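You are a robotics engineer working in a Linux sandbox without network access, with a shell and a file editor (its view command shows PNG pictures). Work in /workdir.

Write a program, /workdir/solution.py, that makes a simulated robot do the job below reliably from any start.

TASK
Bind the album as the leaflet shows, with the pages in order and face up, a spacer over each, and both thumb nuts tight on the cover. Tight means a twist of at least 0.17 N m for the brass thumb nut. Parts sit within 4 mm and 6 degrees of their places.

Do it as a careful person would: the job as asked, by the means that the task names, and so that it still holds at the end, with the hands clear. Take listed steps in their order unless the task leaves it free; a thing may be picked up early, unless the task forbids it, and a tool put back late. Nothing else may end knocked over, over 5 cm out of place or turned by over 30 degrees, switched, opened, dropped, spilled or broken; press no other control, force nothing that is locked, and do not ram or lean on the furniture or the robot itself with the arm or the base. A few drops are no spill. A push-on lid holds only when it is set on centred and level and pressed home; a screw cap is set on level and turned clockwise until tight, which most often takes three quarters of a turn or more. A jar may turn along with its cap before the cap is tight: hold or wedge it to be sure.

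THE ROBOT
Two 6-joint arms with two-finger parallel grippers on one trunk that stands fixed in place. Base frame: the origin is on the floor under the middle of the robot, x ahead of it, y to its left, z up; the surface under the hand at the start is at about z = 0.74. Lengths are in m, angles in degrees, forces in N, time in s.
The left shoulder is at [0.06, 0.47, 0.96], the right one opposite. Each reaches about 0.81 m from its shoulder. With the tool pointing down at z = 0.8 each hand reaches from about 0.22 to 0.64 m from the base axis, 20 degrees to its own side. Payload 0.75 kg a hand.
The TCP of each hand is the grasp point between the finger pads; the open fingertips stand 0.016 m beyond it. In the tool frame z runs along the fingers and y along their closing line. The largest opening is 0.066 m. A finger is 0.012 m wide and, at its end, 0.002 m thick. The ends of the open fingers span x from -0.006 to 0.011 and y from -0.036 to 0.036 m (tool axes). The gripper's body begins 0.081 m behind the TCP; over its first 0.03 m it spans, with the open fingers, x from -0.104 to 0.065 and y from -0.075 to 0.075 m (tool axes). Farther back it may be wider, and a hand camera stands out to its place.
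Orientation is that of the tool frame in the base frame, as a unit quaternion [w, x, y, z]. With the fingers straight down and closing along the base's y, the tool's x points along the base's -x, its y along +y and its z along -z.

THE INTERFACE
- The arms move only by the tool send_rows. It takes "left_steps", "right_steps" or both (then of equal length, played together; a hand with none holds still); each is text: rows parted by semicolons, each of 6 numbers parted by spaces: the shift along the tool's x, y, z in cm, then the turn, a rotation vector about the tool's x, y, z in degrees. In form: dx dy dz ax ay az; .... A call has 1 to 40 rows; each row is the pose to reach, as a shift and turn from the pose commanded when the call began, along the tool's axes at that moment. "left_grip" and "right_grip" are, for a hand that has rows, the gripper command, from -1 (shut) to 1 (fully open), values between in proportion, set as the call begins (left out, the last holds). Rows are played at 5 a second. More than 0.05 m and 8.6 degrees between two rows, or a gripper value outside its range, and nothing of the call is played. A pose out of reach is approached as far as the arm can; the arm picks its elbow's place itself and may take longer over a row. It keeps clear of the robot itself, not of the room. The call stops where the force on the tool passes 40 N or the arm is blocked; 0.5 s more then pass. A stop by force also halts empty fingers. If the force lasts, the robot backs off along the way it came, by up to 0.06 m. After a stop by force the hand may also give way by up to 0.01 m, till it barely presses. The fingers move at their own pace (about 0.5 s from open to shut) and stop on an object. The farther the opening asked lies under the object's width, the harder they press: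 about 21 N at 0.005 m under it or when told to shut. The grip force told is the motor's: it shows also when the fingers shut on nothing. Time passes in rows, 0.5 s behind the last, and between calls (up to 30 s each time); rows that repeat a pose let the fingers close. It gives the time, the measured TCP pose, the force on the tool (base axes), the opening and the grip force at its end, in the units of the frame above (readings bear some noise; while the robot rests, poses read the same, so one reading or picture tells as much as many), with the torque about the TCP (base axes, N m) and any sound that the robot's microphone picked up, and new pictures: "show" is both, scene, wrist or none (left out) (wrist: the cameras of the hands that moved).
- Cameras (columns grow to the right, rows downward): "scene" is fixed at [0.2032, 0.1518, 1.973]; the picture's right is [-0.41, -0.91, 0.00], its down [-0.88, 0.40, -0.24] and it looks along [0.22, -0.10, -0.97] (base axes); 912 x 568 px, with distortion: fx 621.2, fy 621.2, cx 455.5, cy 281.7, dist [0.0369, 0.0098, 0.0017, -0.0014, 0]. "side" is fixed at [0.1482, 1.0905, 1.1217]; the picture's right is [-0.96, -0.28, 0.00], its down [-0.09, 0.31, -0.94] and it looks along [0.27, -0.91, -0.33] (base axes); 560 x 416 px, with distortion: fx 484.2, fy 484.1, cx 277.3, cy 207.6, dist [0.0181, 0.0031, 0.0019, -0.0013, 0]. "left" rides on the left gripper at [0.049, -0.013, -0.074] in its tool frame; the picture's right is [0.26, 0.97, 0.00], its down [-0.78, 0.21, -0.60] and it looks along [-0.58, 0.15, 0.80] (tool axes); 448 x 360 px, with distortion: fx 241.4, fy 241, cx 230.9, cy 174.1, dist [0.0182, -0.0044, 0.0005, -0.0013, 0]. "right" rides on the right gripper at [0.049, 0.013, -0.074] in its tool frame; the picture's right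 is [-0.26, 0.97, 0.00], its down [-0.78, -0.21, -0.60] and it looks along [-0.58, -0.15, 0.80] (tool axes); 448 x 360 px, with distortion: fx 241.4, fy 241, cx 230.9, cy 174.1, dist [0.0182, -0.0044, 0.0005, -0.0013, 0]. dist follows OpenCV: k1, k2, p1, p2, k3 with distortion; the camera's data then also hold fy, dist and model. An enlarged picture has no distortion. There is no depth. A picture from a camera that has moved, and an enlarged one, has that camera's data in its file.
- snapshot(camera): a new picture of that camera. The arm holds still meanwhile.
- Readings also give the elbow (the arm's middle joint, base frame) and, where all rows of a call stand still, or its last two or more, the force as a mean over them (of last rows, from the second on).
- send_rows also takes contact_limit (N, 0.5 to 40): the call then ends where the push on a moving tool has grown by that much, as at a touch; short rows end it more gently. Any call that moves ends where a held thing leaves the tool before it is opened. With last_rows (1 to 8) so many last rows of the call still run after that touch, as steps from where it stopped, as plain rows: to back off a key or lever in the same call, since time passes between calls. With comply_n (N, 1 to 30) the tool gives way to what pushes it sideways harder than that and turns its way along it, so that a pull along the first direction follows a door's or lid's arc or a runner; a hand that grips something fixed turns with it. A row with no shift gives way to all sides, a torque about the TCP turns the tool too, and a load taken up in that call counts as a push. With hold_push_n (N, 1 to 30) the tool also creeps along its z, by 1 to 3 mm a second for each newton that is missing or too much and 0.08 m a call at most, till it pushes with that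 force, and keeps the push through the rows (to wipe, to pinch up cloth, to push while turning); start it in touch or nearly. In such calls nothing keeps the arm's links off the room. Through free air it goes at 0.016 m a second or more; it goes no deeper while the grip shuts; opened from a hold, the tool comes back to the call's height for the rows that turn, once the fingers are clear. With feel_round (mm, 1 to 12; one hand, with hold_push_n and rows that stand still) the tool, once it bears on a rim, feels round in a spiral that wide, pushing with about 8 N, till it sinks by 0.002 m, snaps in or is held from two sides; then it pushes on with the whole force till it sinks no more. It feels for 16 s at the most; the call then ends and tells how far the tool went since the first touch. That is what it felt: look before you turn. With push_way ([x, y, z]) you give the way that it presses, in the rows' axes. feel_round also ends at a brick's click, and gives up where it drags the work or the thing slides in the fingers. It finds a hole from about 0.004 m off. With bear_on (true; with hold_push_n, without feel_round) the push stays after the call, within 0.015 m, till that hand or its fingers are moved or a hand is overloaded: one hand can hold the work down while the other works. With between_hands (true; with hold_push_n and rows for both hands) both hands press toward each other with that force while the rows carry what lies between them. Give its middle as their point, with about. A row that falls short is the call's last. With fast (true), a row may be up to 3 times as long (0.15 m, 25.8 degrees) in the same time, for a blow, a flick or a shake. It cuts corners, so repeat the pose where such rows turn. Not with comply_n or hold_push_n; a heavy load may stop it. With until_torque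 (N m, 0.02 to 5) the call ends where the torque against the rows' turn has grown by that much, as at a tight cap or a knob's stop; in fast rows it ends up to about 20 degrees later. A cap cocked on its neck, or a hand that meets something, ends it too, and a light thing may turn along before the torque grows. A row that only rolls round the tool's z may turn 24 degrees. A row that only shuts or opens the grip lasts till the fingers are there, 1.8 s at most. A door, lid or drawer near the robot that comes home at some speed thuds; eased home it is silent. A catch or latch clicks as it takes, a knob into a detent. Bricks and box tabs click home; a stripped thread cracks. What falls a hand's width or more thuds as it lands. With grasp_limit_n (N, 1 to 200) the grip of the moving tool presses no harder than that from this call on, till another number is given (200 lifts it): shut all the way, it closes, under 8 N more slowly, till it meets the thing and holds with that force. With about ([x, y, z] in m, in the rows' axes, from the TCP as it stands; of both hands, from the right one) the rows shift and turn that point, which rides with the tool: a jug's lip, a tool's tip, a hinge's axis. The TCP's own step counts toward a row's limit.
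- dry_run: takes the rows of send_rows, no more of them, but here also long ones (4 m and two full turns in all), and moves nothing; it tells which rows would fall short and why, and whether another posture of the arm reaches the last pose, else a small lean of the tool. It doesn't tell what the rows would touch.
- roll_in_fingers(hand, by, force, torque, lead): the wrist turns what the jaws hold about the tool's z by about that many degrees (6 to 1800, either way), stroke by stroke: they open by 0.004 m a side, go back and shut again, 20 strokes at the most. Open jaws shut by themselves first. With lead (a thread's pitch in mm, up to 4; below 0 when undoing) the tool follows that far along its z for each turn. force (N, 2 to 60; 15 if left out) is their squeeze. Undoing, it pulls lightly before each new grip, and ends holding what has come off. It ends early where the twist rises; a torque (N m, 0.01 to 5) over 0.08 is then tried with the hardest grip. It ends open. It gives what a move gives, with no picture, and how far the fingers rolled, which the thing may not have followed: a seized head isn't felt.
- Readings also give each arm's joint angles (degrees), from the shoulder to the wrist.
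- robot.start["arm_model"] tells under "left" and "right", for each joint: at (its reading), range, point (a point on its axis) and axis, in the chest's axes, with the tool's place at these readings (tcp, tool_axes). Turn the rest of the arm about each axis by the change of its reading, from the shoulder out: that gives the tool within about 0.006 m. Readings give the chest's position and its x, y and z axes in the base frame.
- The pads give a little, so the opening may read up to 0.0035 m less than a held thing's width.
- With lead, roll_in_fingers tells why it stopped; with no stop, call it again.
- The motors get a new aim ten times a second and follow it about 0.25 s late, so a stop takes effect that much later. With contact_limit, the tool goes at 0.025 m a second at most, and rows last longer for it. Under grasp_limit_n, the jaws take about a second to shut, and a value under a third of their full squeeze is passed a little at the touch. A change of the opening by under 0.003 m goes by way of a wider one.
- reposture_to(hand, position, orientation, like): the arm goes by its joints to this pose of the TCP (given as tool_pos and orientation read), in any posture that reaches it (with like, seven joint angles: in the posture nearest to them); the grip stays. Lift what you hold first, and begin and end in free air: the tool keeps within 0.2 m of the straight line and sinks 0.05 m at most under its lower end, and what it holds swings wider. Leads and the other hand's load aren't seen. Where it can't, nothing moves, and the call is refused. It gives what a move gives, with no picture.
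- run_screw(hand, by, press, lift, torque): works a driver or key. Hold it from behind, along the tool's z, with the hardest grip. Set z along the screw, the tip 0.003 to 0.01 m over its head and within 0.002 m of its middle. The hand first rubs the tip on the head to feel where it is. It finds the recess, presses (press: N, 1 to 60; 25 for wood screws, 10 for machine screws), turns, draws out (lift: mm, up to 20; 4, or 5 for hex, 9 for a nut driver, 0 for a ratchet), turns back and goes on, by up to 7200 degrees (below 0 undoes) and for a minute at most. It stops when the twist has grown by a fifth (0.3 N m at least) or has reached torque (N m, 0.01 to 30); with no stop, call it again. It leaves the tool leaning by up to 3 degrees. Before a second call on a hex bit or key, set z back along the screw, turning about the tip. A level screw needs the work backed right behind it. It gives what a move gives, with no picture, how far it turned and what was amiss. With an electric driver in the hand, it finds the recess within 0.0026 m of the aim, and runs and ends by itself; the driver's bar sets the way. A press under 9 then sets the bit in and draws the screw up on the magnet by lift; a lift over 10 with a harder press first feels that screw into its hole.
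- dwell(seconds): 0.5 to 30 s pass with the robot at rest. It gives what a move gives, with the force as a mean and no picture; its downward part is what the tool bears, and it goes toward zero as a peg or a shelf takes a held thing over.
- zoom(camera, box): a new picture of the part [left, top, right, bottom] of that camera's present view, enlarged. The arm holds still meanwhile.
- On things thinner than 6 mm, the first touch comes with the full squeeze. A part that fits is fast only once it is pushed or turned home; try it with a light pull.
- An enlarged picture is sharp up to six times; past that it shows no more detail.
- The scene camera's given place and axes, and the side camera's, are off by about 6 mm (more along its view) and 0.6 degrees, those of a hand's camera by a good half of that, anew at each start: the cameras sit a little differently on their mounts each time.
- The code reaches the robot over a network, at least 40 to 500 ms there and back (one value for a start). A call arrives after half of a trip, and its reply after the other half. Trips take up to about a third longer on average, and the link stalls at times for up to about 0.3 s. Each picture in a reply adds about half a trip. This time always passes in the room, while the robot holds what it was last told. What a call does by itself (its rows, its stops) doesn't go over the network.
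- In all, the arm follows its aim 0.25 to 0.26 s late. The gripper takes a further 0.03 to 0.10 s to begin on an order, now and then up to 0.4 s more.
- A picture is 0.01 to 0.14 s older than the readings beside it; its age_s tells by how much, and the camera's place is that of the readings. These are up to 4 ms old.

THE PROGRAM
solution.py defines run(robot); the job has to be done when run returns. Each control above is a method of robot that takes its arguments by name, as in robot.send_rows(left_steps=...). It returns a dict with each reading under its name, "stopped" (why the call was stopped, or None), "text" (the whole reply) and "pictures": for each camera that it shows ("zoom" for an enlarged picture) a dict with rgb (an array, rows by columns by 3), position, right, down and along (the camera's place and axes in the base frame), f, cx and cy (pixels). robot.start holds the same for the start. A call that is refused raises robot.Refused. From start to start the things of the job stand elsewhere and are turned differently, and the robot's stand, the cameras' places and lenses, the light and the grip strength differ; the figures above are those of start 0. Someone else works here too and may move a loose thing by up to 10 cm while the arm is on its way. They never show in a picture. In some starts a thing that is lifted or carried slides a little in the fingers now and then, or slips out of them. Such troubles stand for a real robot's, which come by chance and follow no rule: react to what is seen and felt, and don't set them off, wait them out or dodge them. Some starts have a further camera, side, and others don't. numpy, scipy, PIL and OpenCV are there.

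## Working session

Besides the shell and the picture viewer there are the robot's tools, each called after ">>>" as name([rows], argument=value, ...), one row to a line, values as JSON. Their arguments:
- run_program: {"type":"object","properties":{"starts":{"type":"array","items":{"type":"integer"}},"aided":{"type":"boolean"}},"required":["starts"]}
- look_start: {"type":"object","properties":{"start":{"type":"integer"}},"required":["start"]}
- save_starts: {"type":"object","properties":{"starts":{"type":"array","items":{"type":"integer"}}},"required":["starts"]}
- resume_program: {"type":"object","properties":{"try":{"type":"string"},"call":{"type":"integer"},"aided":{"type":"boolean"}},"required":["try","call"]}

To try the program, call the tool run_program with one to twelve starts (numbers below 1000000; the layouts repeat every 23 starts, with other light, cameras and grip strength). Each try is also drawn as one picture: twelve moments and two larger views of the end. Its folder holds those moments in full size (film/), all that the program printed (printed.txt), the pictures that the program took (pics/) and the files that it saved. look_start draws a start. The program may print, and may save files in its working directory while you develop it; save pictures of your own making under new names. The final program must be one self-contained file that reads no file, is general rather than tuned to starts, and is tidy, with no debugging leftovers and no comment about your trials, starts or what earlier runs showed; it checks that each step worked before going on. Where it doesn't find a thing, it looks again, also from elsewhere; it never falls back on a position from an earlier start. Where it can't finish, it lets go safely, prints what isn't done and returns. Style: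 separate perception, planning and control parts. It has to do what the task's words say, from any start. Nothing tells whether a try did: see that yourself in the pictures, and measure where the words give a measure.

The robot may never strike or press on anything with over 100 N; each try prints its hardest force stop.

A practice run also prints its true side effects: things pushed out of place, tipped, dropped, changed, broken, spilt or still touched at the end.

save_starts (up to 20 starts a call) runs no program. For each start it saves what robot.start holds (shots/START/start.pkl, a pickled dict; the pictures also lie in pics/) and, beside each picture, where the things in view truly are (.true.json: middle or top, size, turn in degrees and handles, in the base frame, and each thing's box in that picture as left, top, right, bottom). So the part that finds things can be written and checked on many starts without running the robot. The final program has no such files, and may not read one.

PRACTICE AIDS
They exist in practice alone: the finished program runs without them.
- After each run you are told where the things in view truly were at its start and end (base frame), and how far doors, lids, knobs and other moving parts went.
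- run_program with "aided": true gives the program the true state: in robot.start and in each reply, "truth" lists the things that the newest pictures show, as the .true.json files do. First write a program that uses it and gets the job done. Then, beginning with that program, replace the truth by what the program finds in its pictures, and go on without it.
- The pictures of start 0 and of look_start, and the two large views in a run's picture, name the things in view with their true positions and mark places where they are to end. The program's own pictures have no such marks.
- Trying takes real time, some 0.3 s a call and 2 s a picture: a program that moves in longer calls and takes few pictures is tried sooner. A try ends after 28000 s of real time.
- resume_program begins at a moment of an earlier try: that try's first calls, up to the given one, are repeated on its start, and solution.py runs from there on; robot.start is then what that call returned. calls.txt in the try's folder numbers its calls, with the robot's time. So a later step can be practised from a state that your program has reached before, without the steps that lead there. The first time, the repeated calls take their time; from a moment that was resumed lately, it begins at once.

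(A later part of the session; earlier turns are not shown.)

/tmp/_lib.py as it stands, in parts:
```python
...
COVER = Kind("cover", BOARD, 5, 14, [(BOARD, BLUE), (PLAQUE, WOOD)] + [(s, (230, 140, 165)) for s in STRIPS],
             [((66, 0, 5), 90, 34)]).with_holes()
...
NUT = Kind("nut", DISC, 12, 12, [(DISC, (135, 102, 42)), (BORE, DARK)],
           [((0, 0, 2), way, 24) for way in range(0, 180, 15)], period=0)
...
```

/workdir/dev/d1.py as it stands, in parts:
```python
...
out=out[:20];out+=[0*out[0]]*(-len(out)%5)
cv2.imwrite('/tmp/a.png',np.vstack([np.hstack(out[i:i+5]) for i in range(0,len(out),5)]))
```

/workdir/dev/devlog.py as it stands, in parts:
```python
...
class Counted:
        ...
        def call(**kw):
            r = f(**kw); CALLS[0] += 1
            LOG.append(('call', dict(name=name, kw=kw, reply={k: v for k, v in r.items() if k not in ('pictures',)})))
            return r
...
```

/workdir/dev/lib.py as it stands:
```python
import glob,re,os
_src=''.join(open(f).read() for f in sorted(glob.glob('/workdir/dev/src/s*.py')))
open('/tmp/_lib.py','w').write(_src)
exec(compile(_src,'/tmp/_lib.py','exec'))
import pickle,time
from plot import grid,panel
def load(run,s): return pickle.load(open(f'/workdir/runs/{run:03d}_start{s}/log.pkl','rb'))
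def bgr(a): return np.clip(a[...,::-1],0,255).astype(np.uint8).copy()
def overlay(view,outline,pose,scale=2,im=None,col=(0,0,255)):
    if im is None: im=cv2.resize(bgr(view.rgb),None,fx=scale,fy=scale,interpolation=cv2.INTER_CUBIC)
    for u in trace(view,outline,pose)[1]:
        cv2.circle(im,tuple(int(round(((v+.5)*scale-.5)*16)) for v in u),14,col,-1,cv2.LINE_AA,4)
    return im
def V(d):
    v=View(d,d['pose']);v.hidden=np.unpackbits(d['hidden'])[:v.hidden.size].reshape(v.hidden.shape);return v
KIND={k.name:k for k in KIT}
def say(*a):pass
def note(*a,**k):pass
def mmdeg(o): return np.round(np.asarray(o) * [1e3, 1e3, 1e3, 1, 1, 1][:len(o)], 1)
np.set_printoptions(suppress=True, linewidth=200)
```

```bash
cd /workdir; sed -n '/^\[36\]/,/^\[58\]/p' runs/035_start1/say.txt | cut -c1-200; sed -n '/^\[92\]/,/^\[113\]/p' runs/035_start1/say.txt | cut -c1-200;  sed -n '/^\[469\]/,/^\[503\]/p' runs/035_start1/say.txt | cut -c1-200; sed -n '/^\[240\]/,/^\[250\]/p' runs/035_start1/say.txt | cut -c1-200
```

```text
[36] closed 0.0041 33.0 off [ 1.   1.   2.6  0.3 -0.2  0.1]
[37] stopped right stopped in row 9 (right hand): the held thing left the tool; the commanded pose is now the measured one
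[37] TROUBLE setting out the back the right arm was stopped in row 9 (right hand): the held thing left the tool; the commanded pose is now the measured one 
[44] map 14 of 14 [('nut', np.float64(0.62))]
[44] move back left tilt 0  [0.493 0.045] -> (array([0.425, 0.038]), -15)
[46] look left back grid True quality 1.82 moved [-0.3 -8.1  0.1  0.2 -0.1 -0. ] err [ 2.  -1.1  2.7  5.5]
[47] look left back grid True quality 1.89 moved [ 0.2 -0.7 -0.1 -0.   0.1  0. ] err [ 1.  -1.3  2.5  5.9]
[49] grasp off [-0.8  0.4  0.2  0.1 -0.1 -0.2]
[50] closed 0.0039 33.1 off [-0.8  0.3 -0.5  0.1 -0.1 -0.2]
[52] placed 0.0039 [ 0.   0.4 -0.2  0.2  0.2  0.2]
[57] map 14 of 14 []
[57] move back right tilt -10  [0.487 0.024] -> (array([ 0.43, -0.25]), -60)
[59] look right back grid True quality 1.76 moved [ 6.4 -6.7 -0.2 -0.   0.3 -0.1] err [5.6 3.3 0.4 0.1]
[60] look right back grid True quality 1.69 moved [ 0.1 -0.4 -0.3 -0.   0.1  0. ] err [ 5.   3.2  0.4 -0.1]
[62] grasp off [ 0.2  0.1  0.7 -0.1 -0.1  0.2]
[63] closed 0.0039 32.9 off [ 0.7  1.9  1.2  0.2 -0.5  0.1]
[65] placed 0.0039 [-1.7 -0.5  0.6 -0.   0.1  0.3]
[67] CHECKPOINT threading the orange page
[69] map 13 of 13 []
[69] move orange page left tilt 0  [0.316 0.155] -> (array([0.389, 0.082]), 180)
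[70] look left orange page grid True quality 1.81 moved [ -0.5 -10.3   0.3   0.    0.1  -0.1] err [ 0.9 -0.2  2.1  6.6]
[71] look left orange page grid True quality 1.74 moved [-0.9 -0.9 -0.1 -0.2 -0.  -0.1] err [ 1.2 -0.2  2.   6.8]
[73] grasp off [ 1.3 -0.   0.4 -0.  -0.1 -0. ]
[74] closed 0.0306 32.7 off [ 1.3  0.3 -0.1  0.1 -0.3 -0. ]
[76] placed 0.0306 [ 2.1  0.3 -0.2 -0.1 -0.2  0.1]
[78] move orange page right tilt 10  [0.32  0.073] -> None
[81] look right orange page grid True quality 1.78 moved [10.4 -0.2 -0.3 -0.1  0.2  0.2] err [ 6.6  3.1  1.8 -0.3]
[82] look right orange page grid True quality 1.76 moved [ 1.1  0.8  0.7 -0.1  0.1  0.1] err [ 7.4  3.4  1.3 -0.2]
[84] grasp off [ 0.7  0.3  1.8 -0.1  0.1 -0.1]
[85] closed 0.0304 32.9 off [ 1.5  1.9  2.1  0.3 -0.3 -0. ]
[88] post True [-1.6 -1.2  5.2  4.5] [-11.4  -5.9   0.3  -0.3  -0.2  -0. ]
[89] post True [-2.2 -1.3  5.   4.6] [-0.3 -0.9 -0.2  0.3  0.1  0.1]
[90] sight orange page share 0.98 0.99 rel [-2.2  1.6 82.2 -0.7  0.5  0. ] surprise [-1.9  0.3 -4.1 -0.7  0.6  0.3] album [0.1 0.4 0.3 0.1]
[92] sight orange page share 0.99 1.00 rel [-0.   0.2 81.3  0.3 -0.3  0.1] surprise [ 0.4  1.8  2.4  0.2 -0.2  0. ] album [ 0.1 -0.1 -0.  -0. ]
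[93]   settle [[0.63, -0.87, -0.38], [0.54, -0.7, -0.72]]
[94]   settle [[-0.66, 0.96, -0.23], [-0.49, 0.65, -0.39]]
[95]   settle [[0.66, -0.64, -0.15], [0.57, -0.49, -0.09]]
[96]   settle [[0.45, -0.04, 0.43], [0.36, 0.11, 0.56]]
[98] sight orange page share 0.96 0.98 rel [-0.   0.7 68.   0.2  0.   0.1] surprise [-0.  -0.   0.1  0.  -0.1 -0.1] album [-0.   0.1 -0.2 -0. ]
[100] sight orange page share 0.95 0.94 rel [-0.8  0.6 20.   0.   6.1  0.4] surprise [-0.3 -3.2 10.1 -0.2  6.1  0.9] album [ 2.6  1.1 -0.3 -0.4]
[104] album share 0.57
[104] sight orange page share 0.73 0.94 rel [-4.5 -0.3  9.2 -1.1  0.8 -0.7] surprise [-4.5 -0.3  4.2 -1.1  0.8 -0.7] album [4.5 2.5 0.1 0. ]
[104] TROUBLE threading the orange page the orange page does not lie on the stack 
[111] post True [-2.2 -1.4  5.1  4.6] [ 0.3 -1.9 -0.8 -0.2  0.1  0.7]
[112] sight orange page share 0.97 0.98 rel [-0.6  0.3  5.3  0.   0.1  1.1] surprise [-0.6  0.3  0.3  0.   0.1  1.1] album [-0.5  1.6  1.2 -1.4]
[112] CHECKPOINT threading the spacer
[112] move spacer right tilt 0  [ 0.47  -0.098] -> None
[116] look right spacer grid True quality 1.82 moved [ 4.2 -8.4  0.2 -0.   0.   0.1] err [2.1 3.5 0.2 0.1]
[117] look right spacer grid True quality 1.80 moved [-0.3 -0.8  0.2  0.1 -0.  -0.1] err [1.8 3.4 0.2 0. ]
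[119] grasp off [ 1.1  0.1  1.3  0.2 -0.1  0. ]
[120] closed 0.0207 33.5 off [ 1.3 -0.7  0.4 -0.1 -0.1  0.2]
[123] post True [-2.3 -1.3  5.   4.5] [ 0.5 -0.4 -1.7  0.2 -0.1  1. ]
[124] sight spacer share 0.99 0.74 rel [ 0.   1.1 84.  -0.5  0.3  0.3] surprise [ 0.3  2.  -2.7 -0.  -0.2  1. ] album [-0.2  0.7  1.5 -0.7]
[126] sight spacer share 0.99 0.81 rel [-0.2  1.9 80.6  0.2  0.1 -0.1] surprise [ 0.4  1.1  1.5  0.1  0.  -0.2] album [ 0.   0.1  0.1 -0.2]
[127]   settle [[0.35, -0.97, -0.11], [0.53, -1.3, -0.16]]
[128]   settle [[-0.55, 0.79, -0.69], [-0.51, 0.7, -0.98]]
[129]   settle [[-0.51, -0.34, 0.87], [-0.46, -0.42, 0.67]]
[130]   settle [[1.02, -0.43, 0.1], [0.88, -0.18, 0.44]]
[131]   settle [[-1.53, 0.65, -1.44], [-1.48, 0.56, -1.42]]
[132]   settle [[-0.05, -0.0, -0.03], [0.08, -0.23, 0.17]]
[134] sight spacer share 1.00 0.80 rel [-0.3 -0.3 67.4  0.1  0.  -0.1] surprise [-0.2  0.2 -0.2  0.1 -0.1  0.1] album [ 0.1 -0.1 -0.1  0. ]
[136] sight spacer share 0.95 0.69 rel [0.1 0.2 8.1 0.1 0.2 0. ] surprise [ 0.7  0.2 -0.3 -0.1  0.  -0.2] album [ 0.   0.4  0.2 -0.1]
[140] sight spacer share 0.95 0.75 rel [ 0.   0.6  7.  -0.  -0.1 -0.3] surprise [ 0.   0.6  0.  -0.  -0.1 -0.3] album [ 0.1 -0.1 -0.2  0.3]
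[140] CHECKPOINT threading the green page
[140] move green page right tilt 0  [ 0.331 -0.165] -> None
[143] look right green page grid True quality 1.84 moved [  4.9 -10.4  -0.1  -0.1  -0.    0.1] err [ 1.7  3.1  0.2 -0.6]
[144] look right green page grid True quality 1.80 moved [-0.7  0.  -0.   0.1 -0.   0. ] err [ 1.1  3.2 -0.2 -0.8]
[146] grasp off [ 0.7 -0.6  0.7 -0.  -0.1 -0.1]
[147] closed 0.0288 33.0 off [ 0.6 -0.3  0.4  0.1  0.   0. ]
[150] post True [-2.  -1.3  5.1  4.6] [ 0.1 -0.3 -0.5 -0.  -0.2  0.3]
[151] sight green page share 0.98 0.78 rel [ 1.8 -0.3 82.1 -0.7 -0.4  0.2] surprise [ 1.8 -0.7 -4.4 -0.7 -0.4  0.6] album [ 0.2  0.4  0.4 -0.4]
[153] sight green page share 0.95 0.83 rel [ 6.   1.9 78.1  0.5 -0.6  0.1] surprise [ 7.2  1.6 -0.9  0.6 -0.5  0.2] album [-0.1  0.   0.2 -0.2]
[154]   settle [[-0.69, -1.67, -0.56], [-0.72, -1.61, -1.0]]
[155]   settle [[0.2, -1.03, 0.12], [0.12, -0.89, 0.17]]
[156]   settle [[0.29, -1.29, 0.45], [0.2, -1.14, 0.54]]
[157]   settle [[-0.19, 1.59, -0.12], [-0.21, 1.62, 0.14]]
[158]   settle [[0.87, 0.45, 0.86], [0.98, 0.24, 1.06]]
[159]   settle [[0.59, 0.67, 0.46], [0.63, 0.6, 0.54]]
[160]   settle [[0.83, 0.09, 0.23], [0.94, -0.11, 0.28]]
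[161]   settle [[-0.01, 0.77, -0.64], [0.03, 0.7, -0.56]]
[162]   settle [[-0.11, -0.16, 0.16], [-0.13, -0.12, 0.24]]
[164] sight green page share 0.99 0.84 rel [-6.3  1.7 73.2  0.   1.2  0. ] surprise [-6.   1.3  2.9 -0.3  1.2 -0.1] album [ 0.1  0.  -0.4  0. ]
[166] sight green page share 0.99 0.83 rel [-1.3 -0.1 78.7 -0.  -0.  -0. ] surprise [-0.5 -0.3 -0.1  0.   0.3 -0. ] album [0.  0.1 0.1 0. ]
[167]   settle [[0.96, -0.75, 0.83], [0.9, -0.64, 0.74]]
[168]   settle [[-0.91, -1.27, -0.6], [-1.1, -0.95, -1.03]]
[169]   settle [[-0.56, -0.89, -0.22], [-0.68, -0.69, -0.28]]
[170]   settle [[0.44, -0.59, -0.22], [0.32, -0.39, -0.28]]
[171]   settle [[-0.24, 0.4, -0.28], [-0.16, 0.25, 0.0]]
[173] sight green page share 0.95 0.84 rel [-0.6  0.5 67.6  0.3 -0.  -0.2] surprise [ 0.   0.2  0.   0.  -0.2 -0. ] album [ 0.  -0.2 -0.2 -0. ]
[175] sight green page share 0.97 0.90 rel [ 0.1 -0.6 18.3  0.  -0.4 -0.1] surprise [ 0.3  0.6 -0.6 -0.1 -0.1 -0.2] album [-0.1  0.2  0.2 -0.1]
[179] sight green page share 0.94 0.89 rel [-0.5 -0.6 16.1 -0.   0.2 -0.4] surprise [-0.5 -0.6  0.1 -0.   0.2 -0.4] album [-0.7 -0.  -0.   0.2]
[179] CHECKPOINT threading the spacer
[183] map 10 of 10 [('nut', np.float64(0.62))]
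[183] move spacer right tilt 0  [ 0.458 -0.566] -> (array([ 0.38 , -0.158]), 180)
[184] look right spacer grid True quality 1.85 moved [-1.   0.3  0.2  0.   0.   0.3] err [-1.9  1.7 -2.2 -0.5]
[185] look right spacer grid True quality 1.86 moved [-0.3  0.   0.1 -0.1  0.1 -0. ] err [-1.8  1.3 -2.2 -0.7]
[187] grasp off [-0.5  0.4  0.2  0.2  0.   0.3]
[188] closed 0.0207 32.9 off [-0.2 -0.9 -0.1 -0.2  0.1  0.5]
[190] placed 0.0207 [ 0.2 -0.6  0.4 -0.  -0.1  0.3]
[192] move spacer right tilt 0  [ 0.384 -0.165] -> None
[193] look right spacer grid True quality 1.78 moved [ 0.2 -1.8  0.1 -0.  -0.  -0.2] err [ 1.9  3.2  0.1 -0.6]
[194] look right spacer grid True quality 1.80 moved [-0.7  0.2  0.4  0.   0.   0. ] err [ 1.4  3.2  0.1 -0.7]
[196] grasp off [-0.3  0.2  0.7 -0.1  0.1  0. ]
[197] closed 0.0207 32.9 off [-0.1  0.6  0.3  0.1  0.1  0. ]
[200] post True [-2.  -1.4  5.1  4.5] [-0.8 -0.   0.5 -0.2  0.2 -0.5]
[201] sight spacer share 0.98 0.87 rel [-1.9 -0.7 82.6 -0.2 -0.4  0.1] surprise [-0.7  1.1 -3.4  0.2 -0.3 -0.2] album [ 0.3 -0.3 -0.1  0. ]
[203] sight spacer share 0.98 0.88 rel [-0.3  0.4 80.8  0.1 -0.  -0.4] surprise [-0.6  0.9  2.3  0.  -0.2 -0.2] album [-0.1  0.1 -0.   0. ]
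[204]   settle [[-1.23, -0.25, -1.28], [-1.39, 0.04, -1.48]]
[205]   settle [[1.11, -0.35, 0.95], [1.15, -0.41, 1.08]]
[206]   settle [[-0.73, 1.11, 1.16], [-0.76, 1.16, 1.08]]
[207]   settle [[0.5, 1.21, -0.1], [0.67, 0.9, -0.07]]
[208]   settle [[0.97, -0.85, 0.04], [0.87, -0.67, -0.01]]
[209]   settle [[-0.44, 0.73, -0.12], [-0.46, 0.77, -0.05]]
[210]   settle [[0.31, -0.85, -0.35], [0.35, -0.91, -0.22]]
[211]   settle [[-0.76, -0.23, -0.16], [-0.79, -0.18, -0.4]]
[212]   settle [[0.67, -0.62, 0.39], [0.7, -0.68, 0.43]]
[213]   settle [[0.54, -0.55, 0.37], [0.38, -0.26, 0.27]]
[214]   settle [[-0.76, 1.23, 0.4], [-0.67, 1.06, 0.43]]
[215]   settle [[-0.29, 0.39, 0.11], [-0.32, 0.43, 0.12]]
[217] sight spacer share 0.97 0.85 rel [-0.8 -0.1 67.8  0.  -0.1  0.1] surprise [-0.1  0.1  0.   0.1 -0.2  0.1] album [-0.2  0.2 -0.1 -0. ]
[219] sight spacer share 0.96 0.81 rel [-0.1  0.2 20.2  0.1 -0.1 -0.1] surprise [ 0.3  0.6 -0.1 -0.   0.1 -0. ] album [ 0.   0.1 -0.1 -0. ]
[223] sight spacer share 0.98 0.86 rel [-0.3 -0.1 18.   0.1 -0.1 -0.6] surprise [-0.3 -0.1 -0.   0.1 -0.1 -0.6] album [-0.1  0.2  0.1 -0. ]
[223] CHECKPOINT threading the purple page
[227] map 9 of 9 [('nut', np.float64(0.62))]
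[227] move purple page left tilt 0  [0.54  0.469] -> (array([0.389, 0.082]), 180)
[228] look left purple page grid True quality 1.82 moved [ 0.1 -2.7 -0.   0.3  0.   0.1] err [-0.4 -2.6  1.3  6.3]
[229] look left purple page grid True quality 1.72 moved [ 0.5 -0.1  0.4 -0.1 -0.1 -0.1] err [ 0.6 -2.5  1.1  6.4]
[231] grasp off [-0.3 -0.8  1.   0.1  0.1 -0.1]
[232] closed 0.0329 32.6 off [ 0.7 -0.4  0.9  0.1 -0.2 -0.2]
[234] placed 0.0329 [ 1.8  0.6  0.5 -0.  -0.2  0.4]
[236] move purple page right tilt 10  [0.32  0.074] -> None
[239] look right purple page grid True quality 1.80 moved [11.6  3.9  0.  -0.1  0.1  1.7] err [ 6.9  3.4  1.2 -0.1]
[240] look right purple page grid True quality 0.77 moved [-108.3  -31.     0.1    0.     0.2  179.4] err [ 7.1  3.5  1.2 -0.1]
[240] TROUBLE threading the purple page the purple page is not where it was 
[245] map 9 of 9 []
[245] move purple page right tilt -18  [0.419 0.06 ] -> (array([ 0.488, -0.05 ]), -135)
[247] look right purple page grid True quality 1.79 moved [ 5.1 -7.9  0.   0.  -0.   0.1] err [ 6.7  3.4  0.4 -0.2]
[248] look right purple page grid True quality 1.73 moved [-0.1 -0.  -0.   0.1 -0.   0. ] err [ 6.2  3.4  0.3 -0.2]
[250] grasp off [-0.3 -0.7 -0.7 -0.  -0.1 -0.2]
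[251] closed 0.0329 32.9 off [ 0.3  1.1 -0.4  0.2 -0.2 -0. ]
[253] placed 0.0329 [-0.2 -0.9 -0.7 -0.1 -0.  -0.4]
[255] move purple page right tilt 0  [ 0.444 -0.105] -> None
[256] look right purple page grid True quality 1.80 moved [ 6.4 -3.3  0.2 -0.1  0.  -1. ] err [ 2.4  3.2  0.3 -0.1]
[257] look right purple page grid True quality 1.77 moved [-0.2 -0.1 -0.1  0.  -0.2  0.1] err [ 1.6  3.2  0.  -0.3]
[259] grasp off [-1.1 -2.2 -0.6 -0.4  0.4 -0.2]
[260] closed 0.0329 33.0 off [-0.1 -1.2 -0.7 -0.2  0.2 -0. ]
[263] post True [-1.9 -1.4  5.   4.7] [ 0.3 -0.3 -0.  -0.2 -0.1 -0.3]
[264] sight purple page share 0.99 0.87 rel [ 2.4 -0.1 83.1  0.1 -0.6  0. ] surprise [ 2.8  0.4 -5.   0.2 -0.6 -0.1] album [ 0.4 -0.2  0.1  0.2]
[266] sight purple page share 0.99 0.87 rel [ 1.8  1.8 81.2 -0.  -0.1 -0. ] surprise [ 0.4  1.9  2.7  0.2 -0.1 -0.1] album [0.  0.1 0.  0. ]
[267]   settle [[-0.72, 1.15, -0.52], [-0.56, 0.87, -0.64]]
[268]   settle [[0.04, 0.82, 0.32], [0.12, 0.68, 0.58]]
[269]   settle [[-0.31, -0.67, -0.55], [-0.51, -0.31, -0.65]]
[270]   settle [[0.25, -0.36, -0.24], [0.4, -0.64, -0.49]]
[271]   settle [[0.36, 0.04, 0.7], [0.18, 0.35, 0.98]]
[273] sight purple page share 0.99 0.85 rel [-0.3  0.5 68.1  0.3 -0.   0.4] surprise [ 0.1  0.1 -0.   0.  -0.1  0. ] album [ 0.3 -0.  -0.4 -0. ]
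[275] sight purple page share 0.61 0.83 rel [-4.8  2.4 34.1 -2.   1.4 -2.8] surprise [-4.4  2.7  3.7 -1.7  1.3 -2.3] album [0.2 0.4 0.2 0.4]
[279] sight purple page share 0.95 0.86 rel [-1.2  0.  26.9 -0.   0.1 -0.2] surprise [-1.2  0.  -0.1 -0.   0.1 -0.2] album [ 0.2 -0.  -0.1  0.1]
[279] CHECKPOINT threading the spacer
[283] map 8 of 8 []
[283] move spacer right tilt 0  [ 0.543 -0.42 ] -> (array([ 0.38 , -0.158]), 180)
[284] look right spacer grid True quality 1.81 moved [ 0.7 -3.8  0.2  0.   0.   0.2] err [-0.3  2.2 -1.6 -0.3]
[285] look right spacer grid True quality 1.87 moved [-0.6  0.4  0.4 -0.   0.  -0.1] err [-0.4  2.  -1.7 -0.6]
[287] grasp off [-1.7 -0.5 -0.2 -0.1  0.1  0. ]
[288] closed 0.0207 32.9 off [-1.2 -0.2 -0.6 -0.1  0.1  0. ]
[290] placed 0.0207 [ 0.5 -0.3  0.9 -0.1 -0.  -0.2]
[292] move spacer right tilt 0  [ 0.384 -0.165] -> None
[293] look right spacer grid True quality 1.81 moved [ 0.7  0.1  0.2 -0.   0.  -0.5] err [ 2.2  3.3  0.2 -0.5]
[294] look right spacer grid True quality 1.82 moved [-0.1 -0.1  0.4  0.  -0.   0. ] err [ 1.6  3.1  0.1 -0.7]
[296] grasp off [-0.6 -0.2 -0.1 -0.2 -0.  -0.1]
[297] closed 0.0207 32.8 off [-0.6 -0.  -0.5 -0.1  0.1 -0.2]
[300] post True [-2.2 -1.4  5.   4.5] [-0.7 -0.6 -0.2  0.1  0.1 -0.1]
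[301] sight spacer share 0.95 0.81 rel [-3.  -0.6 83.9  0.  -0.5  0.1] surprise [-1.6 -0.5 -3.9 -0.1 -0.4  0.2] album [ 0.2  0.5  0.5 -0. ]
[303] sight spacer share 0.98 0.82 rel [-0.   1.8 81.2  0.2 -0.2 -0.4] surprise [-0.3  1.5  2.   0.  -0.3 -0.3] album [ 0.1 -0.  -0.1  0.1]
[304]   settle [[-0.21, 0.63, 0.23], [-0.12, 0.48, 0.37]]
[305]   settle [[0.46, -0.22, 0.12], [0.37, -0.04, 0.08]]
[306]   settle [[-0.61, 1.0, 0.72], [-0.53, 0.86, 0.49]]
[307]   settle [[-0.27, -0.4, -0.01], [-0.36, -0.23, 0.2]]
[309] sight spacer share 0.98 0.78 rel [-0.7 -0.1 67.8  0.1 -0.1 -0.1] surprise [ 0.3  0.2  0.   0.2  0.  -0.3] album [ 0.2  0.1 -0.  -0.1]
[311] sight spacer share 0.98 0.80 rel [-0.6  0.3 31.   0.  -0.1 -0.1] surprise [ 0.2  0.3 -0.1 -0.  -0.1 -0.2] album [-0.1  0.   0.   0. ]
[315] sight spacer share 0.97 0.80 rel [-0.6 -0.5 28.9  0.1 -0.1 -0.1] surprise [-0.6 -0.5 -0.1  0.1 -0.1 -0.1] album [ 0.1 -0.1 -0.2 -0. ]
[315] CHECKPOINT threading the yellow page
[319] map 7 of 7 []
[319] move yellow page left tilt 26  [0.291 0.394] -> (array([ 0.362, -0.146]), 45)
[320] look left yellow page grid True quality 1.87 moved [ 3.4 -4.9  0.2 -0.  -0.   0. ] err [3.  0.4 0.8 6.4]
< truncated lines 185-717 >
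....5 -1.3]
[466] grasp off [-1.6 -1.1 -0.  -0.2  0.4 -0.1]
[467] closed 0.0329 33.1 off [-0.2 -0.7 -0.1 -0.2  0.1 -0.1]
[469] sight cover share 0.91 0.67 rel [-0.3 -0.2 87.  -0.3  0.8 -0. ] surprise [ 0.3  1.   0.8 -0.3  1.   0.1] album [ 0.5 -0.1 -0.2  0. ]
[471] sight cover share 0.88 0.63 rel [ 0.4  0.2 77.3 -0.  -0.8  0.1] surprise [ 1.1 -0.  -0.5  0.1 -0.7  0.2] album [-0.6  0.4  0.5 -0.2]
[472]   settle [[-1.05, -0.61, -0.14], [-1.33, -0.13, -0.11]]
[473]   settle [[0.28, -0.52, -0.5], [0.09, -0.19, -0.13]]
[474]   settle [[-0.37, 0.6, 0.05], [-0.42, 0.69, -0.17]]
[475]   settle [[1.81, -1.56, 2.25], [1.93, -1.79, 2.44]]
[476]   settle [[-1.13, -0.36, -1.09], [-1.09, -0.42, -1.25]]
[477]   settle [[0.61, 0.94, 0.53], [0.59, 0.97, 0.62]]
[478]   settle [[-1.19, 0.63, -0.33], [-1.15, 0.56, -0.42]]
[479]   settle [[-1.73, -0.91, -0.82], [-1.78, -0.82, -1.21]]
[480]   settle [[-0.33, 0.36, -0.1], [-0.34, 0.38, 0.16]]
[482] album share 0.58
[482] sight cover share 0.49 0.58 rel [-8.7  0.5 68.8  0.6  4.1  0.8] surprise [-8.4  0.  -0.4  0.3  4.2  0.8] album [-1.2 -1.4  0.3  0.4]
[482] TROUBLE threading the cover the cover is not in the hand as it should be 
[484] stopped right stopped in row 3 (right hand): the force on the tool passed its limit at 72 N (the readings are from after the stop); the commanded pose is now the measured one
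[492] post True [-2.3 -1.5  5.   4.6] [-0.4  0.9 -0.   0.3  0.1 -0.1]
[493] sight cover share 0.43 0.65 rel [ 6.4 -5.3 58.  -0.   0.5 -0.1] surprise [ 6.4 -5.3 -2.  -0.   0.5 -0.1] album [ 0.6 -0.5 -0.2 -0. ]
[493] move cover right tilt 0  [ 0.299 -0.383] -> None
[494] look right cover grid True quality 1.82 moved [ 2.3  0.   0.  -0.1 -0.1 -0.5] err [ 0.2  2.2 -1.6 -1.1]
[495] look right cover grid True quality 1.78 moved [-0.8  1.1 -0.1  0.1 -0.1 -0. ] err [-0.7  1.9 -1.7 -1.3]
[497] grasp off [-1.1 -0.9  1.1  0.   0.2 -0. ]
[498] closed 0.0331 33.4 off [ 0.  -0.7  0.8  0.  -0.   0.3]
[500] sight cover share 0.95 0.68 rel [ 0.5 -1.9 87.7 -0.4  0.5 -0.1] surprise [ 0.4  0.4  1.  -0.3  0.6  0.2] album [ 0.3 -0.6 -0.8  0. ]
[502] sight cover share 0.92 0.68 rel [ 1.4  0.7 79.4  0.1 -0.2 -0.1] surprise [ 0.7  0.2 -0.4  0.  -0.1  0.1] album [-0.4  0.3  0.5 -0.1]
[503]   settle [[0.02, 0.12, 0.13], [-0.09, 0.32, 0.27]]
[505] sight cover share 0.87 0.67 rel [-0.4 -0.4 67.1 -0.2  0.   0.1] surprise [ 0.2  0.3 -0.2 -0.1 -0.1 -0.1] album [-0.   0.4  0.3  0.1]
[507] sight cover share 0.82 0.67 rel [-0.4  0.4 62.1 -0.2 -0.2 -0.1] surprise [-0.1  0.   0.1 -0.1 -0.1 -0.2] album [0.1 0.3 0.2 0.1]
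[511] sight cover share 0.94 0.68 rel [ 0.1  0.3 59.2  0.   0.8 -0.1] surprise [ 0.1  0.3 -0.8  0.   0.8 -0.1] album [-0.2  0.   0.2 -0.1]
[511] CHECKPOINT fastening a nut
[511] move nut right tilt 0  [ 0.228 -0.155] -> None
[514] look right nut grid True quality 1.46 moved [  7.6 -10.7  -0.    0.    0.    0.2] err [ 3.8  3.   1.1 -0.8]
[515] look right nut grid True quality 1.56 moved [-0.6 -0.1  0.1  0.  -0.  -0.2] err [ 3.6  3.   1.  -1. ]
[517] grasp off [-0.3  1.9 31.8 -0.1  0.5 -0. ]
[518] closed 0.0 26.1 off [-0.4  1.8 31.2 -0.1  0.4 -0. ]
[518] TROUBLE fastening a nut the fingers missed the nut 
[522] move nut right tilt 0  [ 0.235 -0.166] -> None
[523] look right nut grid True quality 1.54 moved [ 0.9 -0.3 -0.1 -0.  -0.  -0. ] err [ 2.6  3.1  0.7 -0.7]
[524] look right nut grid True quality 1.58 moved [-0.6  0.   0.   0.  -0.   0.1] err [ 2.7  3.1  0.9 -0.8]
[526] grasp off [ 1.3 -0.9 33.5 -0.1 -0.1 -0.3]
[527] closed 0.0 26.1 off [ 0.9 -0.6 32.6 -0.  -0.2 -0.3]
[527] TROUBLE fastening a nut the fingers missed the nut 
[531] move nut right tilt 0  [ 0.235 -0.166] -> None
[532] look right nut grid True quality 1.52 moved [ 0.7  0.1 -0.   0.   0.  -0. ] err [ 2.8  3.1  0.8 -0.8]
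[533] look right nut grid True quality 1.57 moved [-0.6 -0.3 -0.  -0.  -0.   0.2] err [ 2.2  3.   0.7 -0.8]
[535] grasp off [ 0.9 -0.8 28.2 -0.4 -0.1 -0.2]
[536] closed 0.0 22.5 off [ 0.8 -0.9 27.7 -0.4 -0.1 -0.2]
[536] TROUBLE fastening a nut the fingers missed the nut 
[540] move nut right tilt 0  [ 0.345 -0.02 ] -> None
[542] look right nut grid True quality 1.81 moved [ 7.7 -9.5  0.   0.  -0.   0. ] err [ 3.5  3.3  1.  -0. ]
[543] look right nut grid True quality 1.81 moved [-0.3 -0.8  0.   0.  -0.  -0.2] err [ 3.2  3.3  0.9 -0.3]
[545] grasp off [ 1.5  0.3  3.2  0.3 -0.2  0. ]
[546] closed 0.0228 33.0 off [ 1.2  0.2  2.1  0.2 -0.1  0. ]
[547] cover share 0.83 [ 0.2  0.2 -0.9  0.1 -0.1 -0.7]
[549] held nut share 1.00 [ 0.9  0.1 -0.7  0.  -0.  -0. ]
[549] cover share 0.69 [-0.2 -0.3  0.3 -0.6 -0.7 -0.5]
[549] post share 0.96 [ 0.59 -0.15 -0.  ]
[549] nut rel [  0.78   2.27 109.84  -0.03   0.07   0.5 ]
[551] held nut share 1.00 [ 0.  0. -0. -0.  0. -0.]
[551] cover share 0.71 [-0.3  0.1  1.9  0.1 -0.2  1. ]
[551] nut rel [-0.71 -0.88 75.6  -0.13  0.01 -0.84]
[552]   settle [[0.27, 0.0, 1.19]]
[553] plunged [ 1.3  0.7 71.   0.3 -0.2 -0.1]
[554] held nut share 0.99 [-0. -0.  0. -0. -0.  0.]
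[554] cover share 0.64 [-0.1 -0.3 -1.   0.1 -0.9  0.8]
[554] nut rel [-0.63  1.71 72.    0.34  0.13 -0.9 ]
[556] held nut share 1.00 [ 0. -0.  0. -0. -0. -0.]
[556] cover share 0.69 [-0.4  0.2 -0.3  0.1 -0.6  0.4]
[556] nut rel [-1.55  0.95 80.8   0.1   0.1  -0.56]
[557]   settle [[1.49, -0.59, 0.01]]
[558]   settle [[0.25, -1.17, -0.09]]
[559]   settle [[-0.25, 0.03, -0.4]]
[560] plunged [-0.6  0.3 69.   0.1  0.1 -0.3]
[561] held nut share 1.00 [ 0.  -0.1  0.2  0.   0.   0. ]
[561] cover share 0.65 [-0.6 -0.4 -0.1  0.5 -0.7  0.6]
[561] nut rel [-0.76  0.34 69.35 -0.05  0.14 -0.87]
[564] regrip share 0.88 [-0.5  0.6  0.2]
[564]   miss [-1.   1.3 -0.7  0.2  0.3 -0. ]
[565] regrip share 0.92 [0.2 0.1 0.2]
[565]   miss [-0.9 -0.5 -1.  -0.1  0.1  0. ]
[567] gripped 0.0225
[568] stroke  False 298 0.0225 [0.11, 0.15, 0.09] z 68.5
[570] regrip share 0.92 [-1.   2.7  0.3]
[570]   miss [-0.1 -2.7 -0.1 -0.1  0.1  0. ]
[571] regrip share 0.91 [ 0.4 -0.2  0.2]
[571]   miss [ 0.2 -0.3  0.6  0.2 -0.2  0. ]
[573] gripped 0.0225
[574] stroke  False 299 0.0225 [0.02, 0.23, 0.13] z 67.9
[576] regrip share 0.89 [-0.8  1.7  0.3]
[576]   miss [ 0.3 -1.9  1.3  0.2 -0.1  0. ]
[577] regrip share 0.87 [-0.1 -0.2  0.2]
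[577]   miss [ 0.1  0.1  0.3  0.  -0.2  0. ]
[579] gripped 0.0212
[580] stroke  False 298 0.0212 [0.08, 0.16, 0.13] z 67.2
[582] regrip share 0.91 [-1.2  2.1  0.2]
[582]   miss [ 1.4 -1.8  0.2  0.  -0.3  0. ]
[583] regrip share 0.93 [-0.1 -0.   0.2]
[583]   miss [-0.   0.7 -0.5  0.   0.  -0. ]
[585] gripped 0.0228
[586] stroke  False 298 0.0228 [0.14, -0.01, 0.12] z 66.6
[588] regrip share 0.92 [-1.6  2.1  0.2]
[588]   miss [ 1.  -1.6 -0.3  0.   0.  -0. ]
[589] regrip share 0.89 [0.1 0.1 0.2]
[589]   miss [ 0.1 -0.2 -0.4 -0.1  0.   0. ]
[591] gripped 0.0225
[592] stroke  False 298 0.0223 [0.11, 0.08, 0.11] z 65.9
[594] regrip share 0.87 [-1.1  0.3  0.2]
[594]   miss [ 1.3 -1.7  0.1 -0.3 -0.1 -0. ]
[595] regrip share 0.91 [-0.   0.2  0.2]
[595]   miss [-0.2  0.2  0.3 -0.1  0.   0. ]
[597] gripped 0.0214
[598] stroke  False 298 0.0212 [0.09, 0.19, 0.09] z 65.2
[600] regrip share 0.92 [-0.8  1.   0.2]
[600]   miss [ 0.4 -1.5  0.5 -0.2  0.   0. ]
[601] regrip share 0.93 [-0.3 -0.   0.2]
[601]   miss [ 0.4 -0.3  0.8  0.1  0.1 -0. ]
[603] gripped 0.0228
[604] stroke  False 298 0.0228 [0.04, -0.05, 0.13] z 64.9
[606] regrip share 0.88 [-0.8 -0.4  0. ]
[606]   miss [ 0.8 -0.1  0.5  0.1  0.1 -0. ]
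[608] gripped 0.0221
[609] stopped right stopped in row 3 (right hand): the torque grew by the amount asked; the commanded pose is now the measured one
[609] stroke  True 53 0.0212 [-0.12, 0.06, -0.25] z 64.9
[611] regrip share 0.88 [-0.9  0.8  0.1]
[611]   miss [ 1.9 -2.   0.4  0.   0.1 -0. ]
[612] regrip share 0.90 [0.2 0.2 0.1]
[612]   miss [-0.1 -0.4 -1.1  0.   0.1 -0. ]
[614] gripped 0.0221
[615] stopped right stopped in row 14 (right hand): the torque grew by the amount asked; the commanded pose is now the measured one
[615] stroke snug True 41 0.0214 [0.0, -0.11, -0.17] z 64.9
[617] regrip share 0.92 [0.7 0.6 0.1]
[617]   miss [ 1.8 -1.1 -2.7  0.3 -0.7  0. ]
[618] regrip share 0.92 [0.1 0.  0. ]
[618]   miss [-0.1  0.1 -0.8  0.1  0.2 -0. ]
[620] gripped 0.0221
[621] stopped right stopped in row 5 (right hand): the torque grew by the amount asked; the commanded pose is now the measured one
[621] stroke snug True 9 0.0219 [-0.03, 0.1, -0.04] z 64.9
[622] CHECKPOINT fastening a nut
[622] move nut right tilt 0  [ 0.235 -0.166] -> None
[623] look right nut grid True quality 1.48 moved [-0.2  0.3  0.1  0.  -0.   0.1] err [ 4.2  2.8  0.6 -0.8]
[624] look right nut grid True quality 1.56 moved [ 0.3 -0.3  0.  -0.  -0.   0.3] err [ 3.2  2.6 -0.1 -0.8]
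[625] short right t: 1627.5
left_tool_pos: [0.1198, 0.7805, 0.9804]
left_orientation: [-0.007, -0.643, 0.766, -0.006]
left_force: [0.1, 0.0, 0.5]
left_moment: [0.01, -0.01, -0.01]
left_opening: 0.066
left_finger_force: 0.1
left_joint angles: [-79.1, -5.2, 0.0, 111.5, 0.0, 74.9, 0.8]
left_elbow: [0.0662, 0.5012, 1.264]
right_tool_pos: [0.2348, -0.1677, 0.8082]
right_orientation: [0.017, 0.801, -0.598, 0.021]
right_force: [1.0, 1.0, 2.1]
right_moment: [-0.08, 0.09, 0.05]
right_opening: 0.0419
right_finger_force: 0.0
right_joint angles: [61.2, 18.4, 0.0, 118.3, -3.0, 45.6, -43.3]
right_elbow: [0.133, -0.337, 1.2261]
right hand out of reach, approached as far as the arm can: row 1 (row 1: the arm would meet the robot's body; short by 0.012 m and 1.0 degrees)
right joints allow a turn about the tool's z of: [210.0, -130.0]
chest position: [0.0001, -0.0001, 0.9599]
chest axes: [[1.0, 0.0, 0.0], [0.0, 1.0, 0.0], [0.0, 0.0, 1.0]]
stops so far: 1, the hardest at 72 N
[625] TROUBLE fastening a nut the right arm fell short 
[628] move nut right tilt 0  [ 0.235 -0.166] -> None
[629] look right nut grid True quality 1.51 moved [ 0.5 -0.1 -0.  -0.   0.  -0.1] err [ 2.5  3.1  0.8 -0.7]
[630] look right nut grid True quality 1.63 moved [-0.2 -0.4  0.   0.  -0.  -0.3] err [ 2.9  2.7  0.5 -1. ]
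[632] grasp off [ 0.1 -0.8 21.4 -0.2 -0.2  0. ]
[633] closed 0.0 25.9 off [-0.9 -2.9 19.9 -0.8 -0.1  0. ]
[633] TROUBLE fastening a nut the fingers missed the nut 
[637] move nut right tilt 0  [ 0.236 -0.167] -> None
[638] look right nut grid True quality 1.41 moved [-0.5 -0.8  0.  -0.   0.  -0.3] err [ 4.2  1.7  0.3 -0.9]
[639] look right nut grid True quality 1.34 moved [-2.7  3.7  0.   0.   0.   0.1] err [ 5.8  4.6  2.3 -0.5]
[641] grasp off [ 3.7 -4.3 30.2  2.5  1.7  0. ]
[642] closed 0.0 25.2 off [ 2.4 -6.8 28.3  1.8  2.1  0.1]
[642] TROUBLE fastening a nut the fingers missed the nut 
[646] move nut right tilt 0  [ 0.233 -0.164] -> None
[647] look right nut grid True quality 1.49 moved [ 3.3 -2.7  0.  -0.  -0.  -0. ] err [ 2.5  3.1  0.8 -0.7]
[648] look right nut grid True quality 1.63 moved [-0.1 -0.2 -0.  -0.   0.  -0.2] err [ 2.3  2.8  0.5 -1.1]
[650] grasp off [ 0.  -0.9 -0.4 -0.1  0.2 -0.2]
[651] closed 0.0228 33.3 off [ 1.3  0.5 -0.7  0.2  0.   0. ]
[652] cover share 0.41 [12.2  9.  -0.2  0.  -0.   3.2]
[652] TROUBLE fastening a nut the album is not where it was 
[654] placed 0.0228 [-0.4 -1.2  1.4 -0.3 -0.  -0.1]
[659] move nut right tilt 0  [ 0.236 -0.167] -> None
[660] look right nut grid True quality 1.51 moved [-0.9 -1.5 -0.  -0.   0.   0.1] err [ 2.2  3.1  0.7 -0.7]
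[661] look right nut grid True quality 1.60 moved [-0.4 -0.4 -0.   0.   0.  -0.3] err [ 1.8  2.7  0.4 -1. ]
[663] grasp off [ 0.3  1.   2.1  0.  -0.2 -0.3]
[664] closed 0.0228 32.4 off [ 0.4  1.   1.4  0.4 -0.   0.1]
[665] cover share 0.36 [-3.2 -5.7 -0.2 -0.   0.  -6.3]
[665] TROUBLE fastening a nut the album is not where it was 
[667] placed 0.0225 [ 0.7 -1.5  2.  -0.3  0.  -0.1]
[672] move nut right tilt 0  [ 0.234 -0.169] -> None
[673] look right nut grid True quality 1.49 moved [ 0.6 -1.5 -0.  -0.  -0.   0. ] err [ 1.9  3.   0.5 -0.8]
[674] look right nut grid True quality 1.61 moved [-0.5 -0.6 -0.1 -0.   0.   0.2] err [ 1.6  2.9  0.4 -1. ]
[676] grasp off [ 0.3  0.8  1.4  0.5 -0.  -0.1]
[677] closed 0.0225 32.7 off [ 1.3  0.3  0.8  0.3 -0.3 -0. ]
[678] cover share 0.38 [-8.2 -7.4 -0.5 -0.   0.  -0.8]
[678] TROUBLE fastening a nut the album is not where it was 
[680] placed 0.0225 [ 0.8 -2.6  1.5 -0.4  0.1  0.2]
[685] real 1419.0975914001465
[469] sight cover share 0.91 0.67 rel [-0.3 -0.2 87.  -0.3  0.8 -0. ] surprise [ 0.3  1.   0.8 -0.3  1.   0.1] album [ 0.5 -0.1 -0.2  0. ]
[471] sight cover share 0.88 0.63 rel [ 0.4  0.2 77.3 -0.  -0.8  0.1] surprise [ 1.1 -0.  -0.5  0.1 -0.7  0.2] album [-0.6  0.4  0.5 -0.2]
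[472]   settle [[-1.05, -0.61, -0.14], [-1.33, -0.13, -0.11]]
[473]   settle [[0.28, -0.52, -0.5], [0.09, -0.19, -0.13]]
[474]   settle [[-0.37, 0.6, 0.05], [-0.42, 0.69, -0.17]]
[475]   settle [[1.81, -1.56, 2.25], [1.93, -1.79, 2.44]]
[476]   settle [[-1.13, -0.36, -1.09], [-1.09, -0.42, -1.25]]
[477]   settle [[0.61, 0.94, 0.53], [0.59, 0.97, 0.62]]
[478]   settle [[-1.19, 0.63, -0.33], [-1.15, 0.56, -0.42]]
[479]   settle [[-1.73, -0.91, -0.82], [-1.78, -0.82, -1.21]]
[480]   settle [[-0.33, 0.36, -0.1], [-0.34, 0.38, 0.16]]
[482] album share 0.58
[482] sight cover share 0.49 0.58 rel [-8.7  0.5 68.8  0.6  4.1  0.8] surprise [-8.4  0.  -0.4  0.3  4.2  0.8] album [-1.2 -1.4  0.3  0.4]
[482] TROUBLE threading the cover the cover is not in the hand as it should be 
[484] stopped right stopped in row 3 (right hand): the force on the tool passed its limit at 72 N (the readings are from after the stop); the commanded pose is now the measured one
[492] post True [-2.3 -1.5  5.   4.6] [-0.4  0.9 -0.   0.3  0.1 -0.1]
[493] sight cover share 0.43 0.65 rel [ 6.4 -5.3 58.  -0.   0.5 -0.1] surprise [ 6.4 -5.3 -2.  -0.   0.5 -0.1] album [ 0.6 -0.5 -0.2 -0. ]
[493] move cover right tilt 0  [ 0.299 -0.383] -> None
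[494] look right cover grid True quality 1.82 moved [ 2.3  0.   0.  -0.1 -0.1 -0.5] err [ 0.2  2.2 -1.6 -1.1]
[495] look right cover grid True quality 1.78 moved [-0.8  1.1 -0.1  0.1 -0.1 -0. ] err [-0.7  1.9 -1.7 -1.3]
[497] grasp off [-1.1 -0.9  1.1  0.   0.2 -0. ]
[498] closed 0.0331 33.4 off [ 0.  -0.7  0.8  0.  -0.   0.3]
[500] sight cover share 0.95 0.68 rel [ 0.5 -1.9 87.7 -0.4  0.5 -0.1] surprise [ 0.4  0.4  1.  -0.3  0.6  0.2] album [ 0.3 -0.6 -0.8  0. ]
[502] sight cover share 0.92 0.68 rel [ 1.4  0.7 79.4  0.1 -0.2 -0.1] surprise [ 0.7  0.2 -0.4  0.  -0.1  0.1] album [-0.4  0.3  0.5 -0.1]
[503]   settle [[0.02, 0.12, 0.13], [-0.09, 0.32, 0.27]]
[240] look right purple page grid True quality 0.77 moved [-108.3  -31.     0.1    0.     0.2  179.4] err [ 7.1  3.5  1.2 -0.1]
[240] TROUBLE threading the purple page the purple page is not where it was 
[245] map 9 of 9 []
[245] move purple page right tilt -18  [0.419 0.06 ] -> (array([ 0.488, -0.05 ]), -135)
[247] look right purple page grid True quality 1.79 moved [ 5.1 -7.9  0.   0.  -0.   0.1] err [ 6.7  3.4  0.4 -0.2]
[248] look right purple page grid True quality 1.73 moved [-0.1 -0.  -0.   0.1 -0.   0. ] err [ 6.2  3.4  0.3 -0.2]
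[250] grasp off [-0.3 -0.7 -0.7 -0.  -0.1 -0.2]
```

```bash
cd /workdir/dev; cat > d2.py <<'EOF'
"""d2.py run start call... : pictures noted at these calls, with overlays"""
from lib import *
import sys
run,s=int(sys.argv[1]),int(sys.argv[2]);want=list(map(int,sys.argv[3:]))
L=load(run,s);n=int(os.environ.get('N0',0));out=[]
for tag,d in L:
    if tag=='call': n+=1;continue
    if n in want and 'view' in d:
        v=V(d['view']);sc=520/v.size[0];im=None
        if tag=='sight': im=overlay(v,KIND[d['kind']].outline,d['part'],sc)
        elif tag=='look': im=overlay(v,KIND[d['kind']].outline,d['pose'],sc)
        elif tag=='cover': im=overlay(v,COVER.outline,d['pose'],sc)
        elif tag=='nut': im=overlay(v,NUT.outline,d['pose'],sc)
        if im is None: im=cv2.resize(bgr(v.rgb),None,fx=sc,fy=sc)
        im=cv2.copyMakeBorder(im,0,60,0,0,0)[:420,:520];im=cv2.copyMakeBorder(im,0,420-len(im),0,520-im.shape[1],0)
        cv2.putText(im,f'{n} {tag}',(5,20),0,.7,(0,255,255),2);out.append(im)
out=out[:9];out+=[0*out[0]]*(-len(out)%3)
cv2.imwrite('/tmp/a.png',np.vstack([np.hstack(out[i:i+3]) for i in range(0,len(out),3)]))
EOF
python d2.py 35 1 33 100 104 239 240 482
```

```text
(no output)
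```

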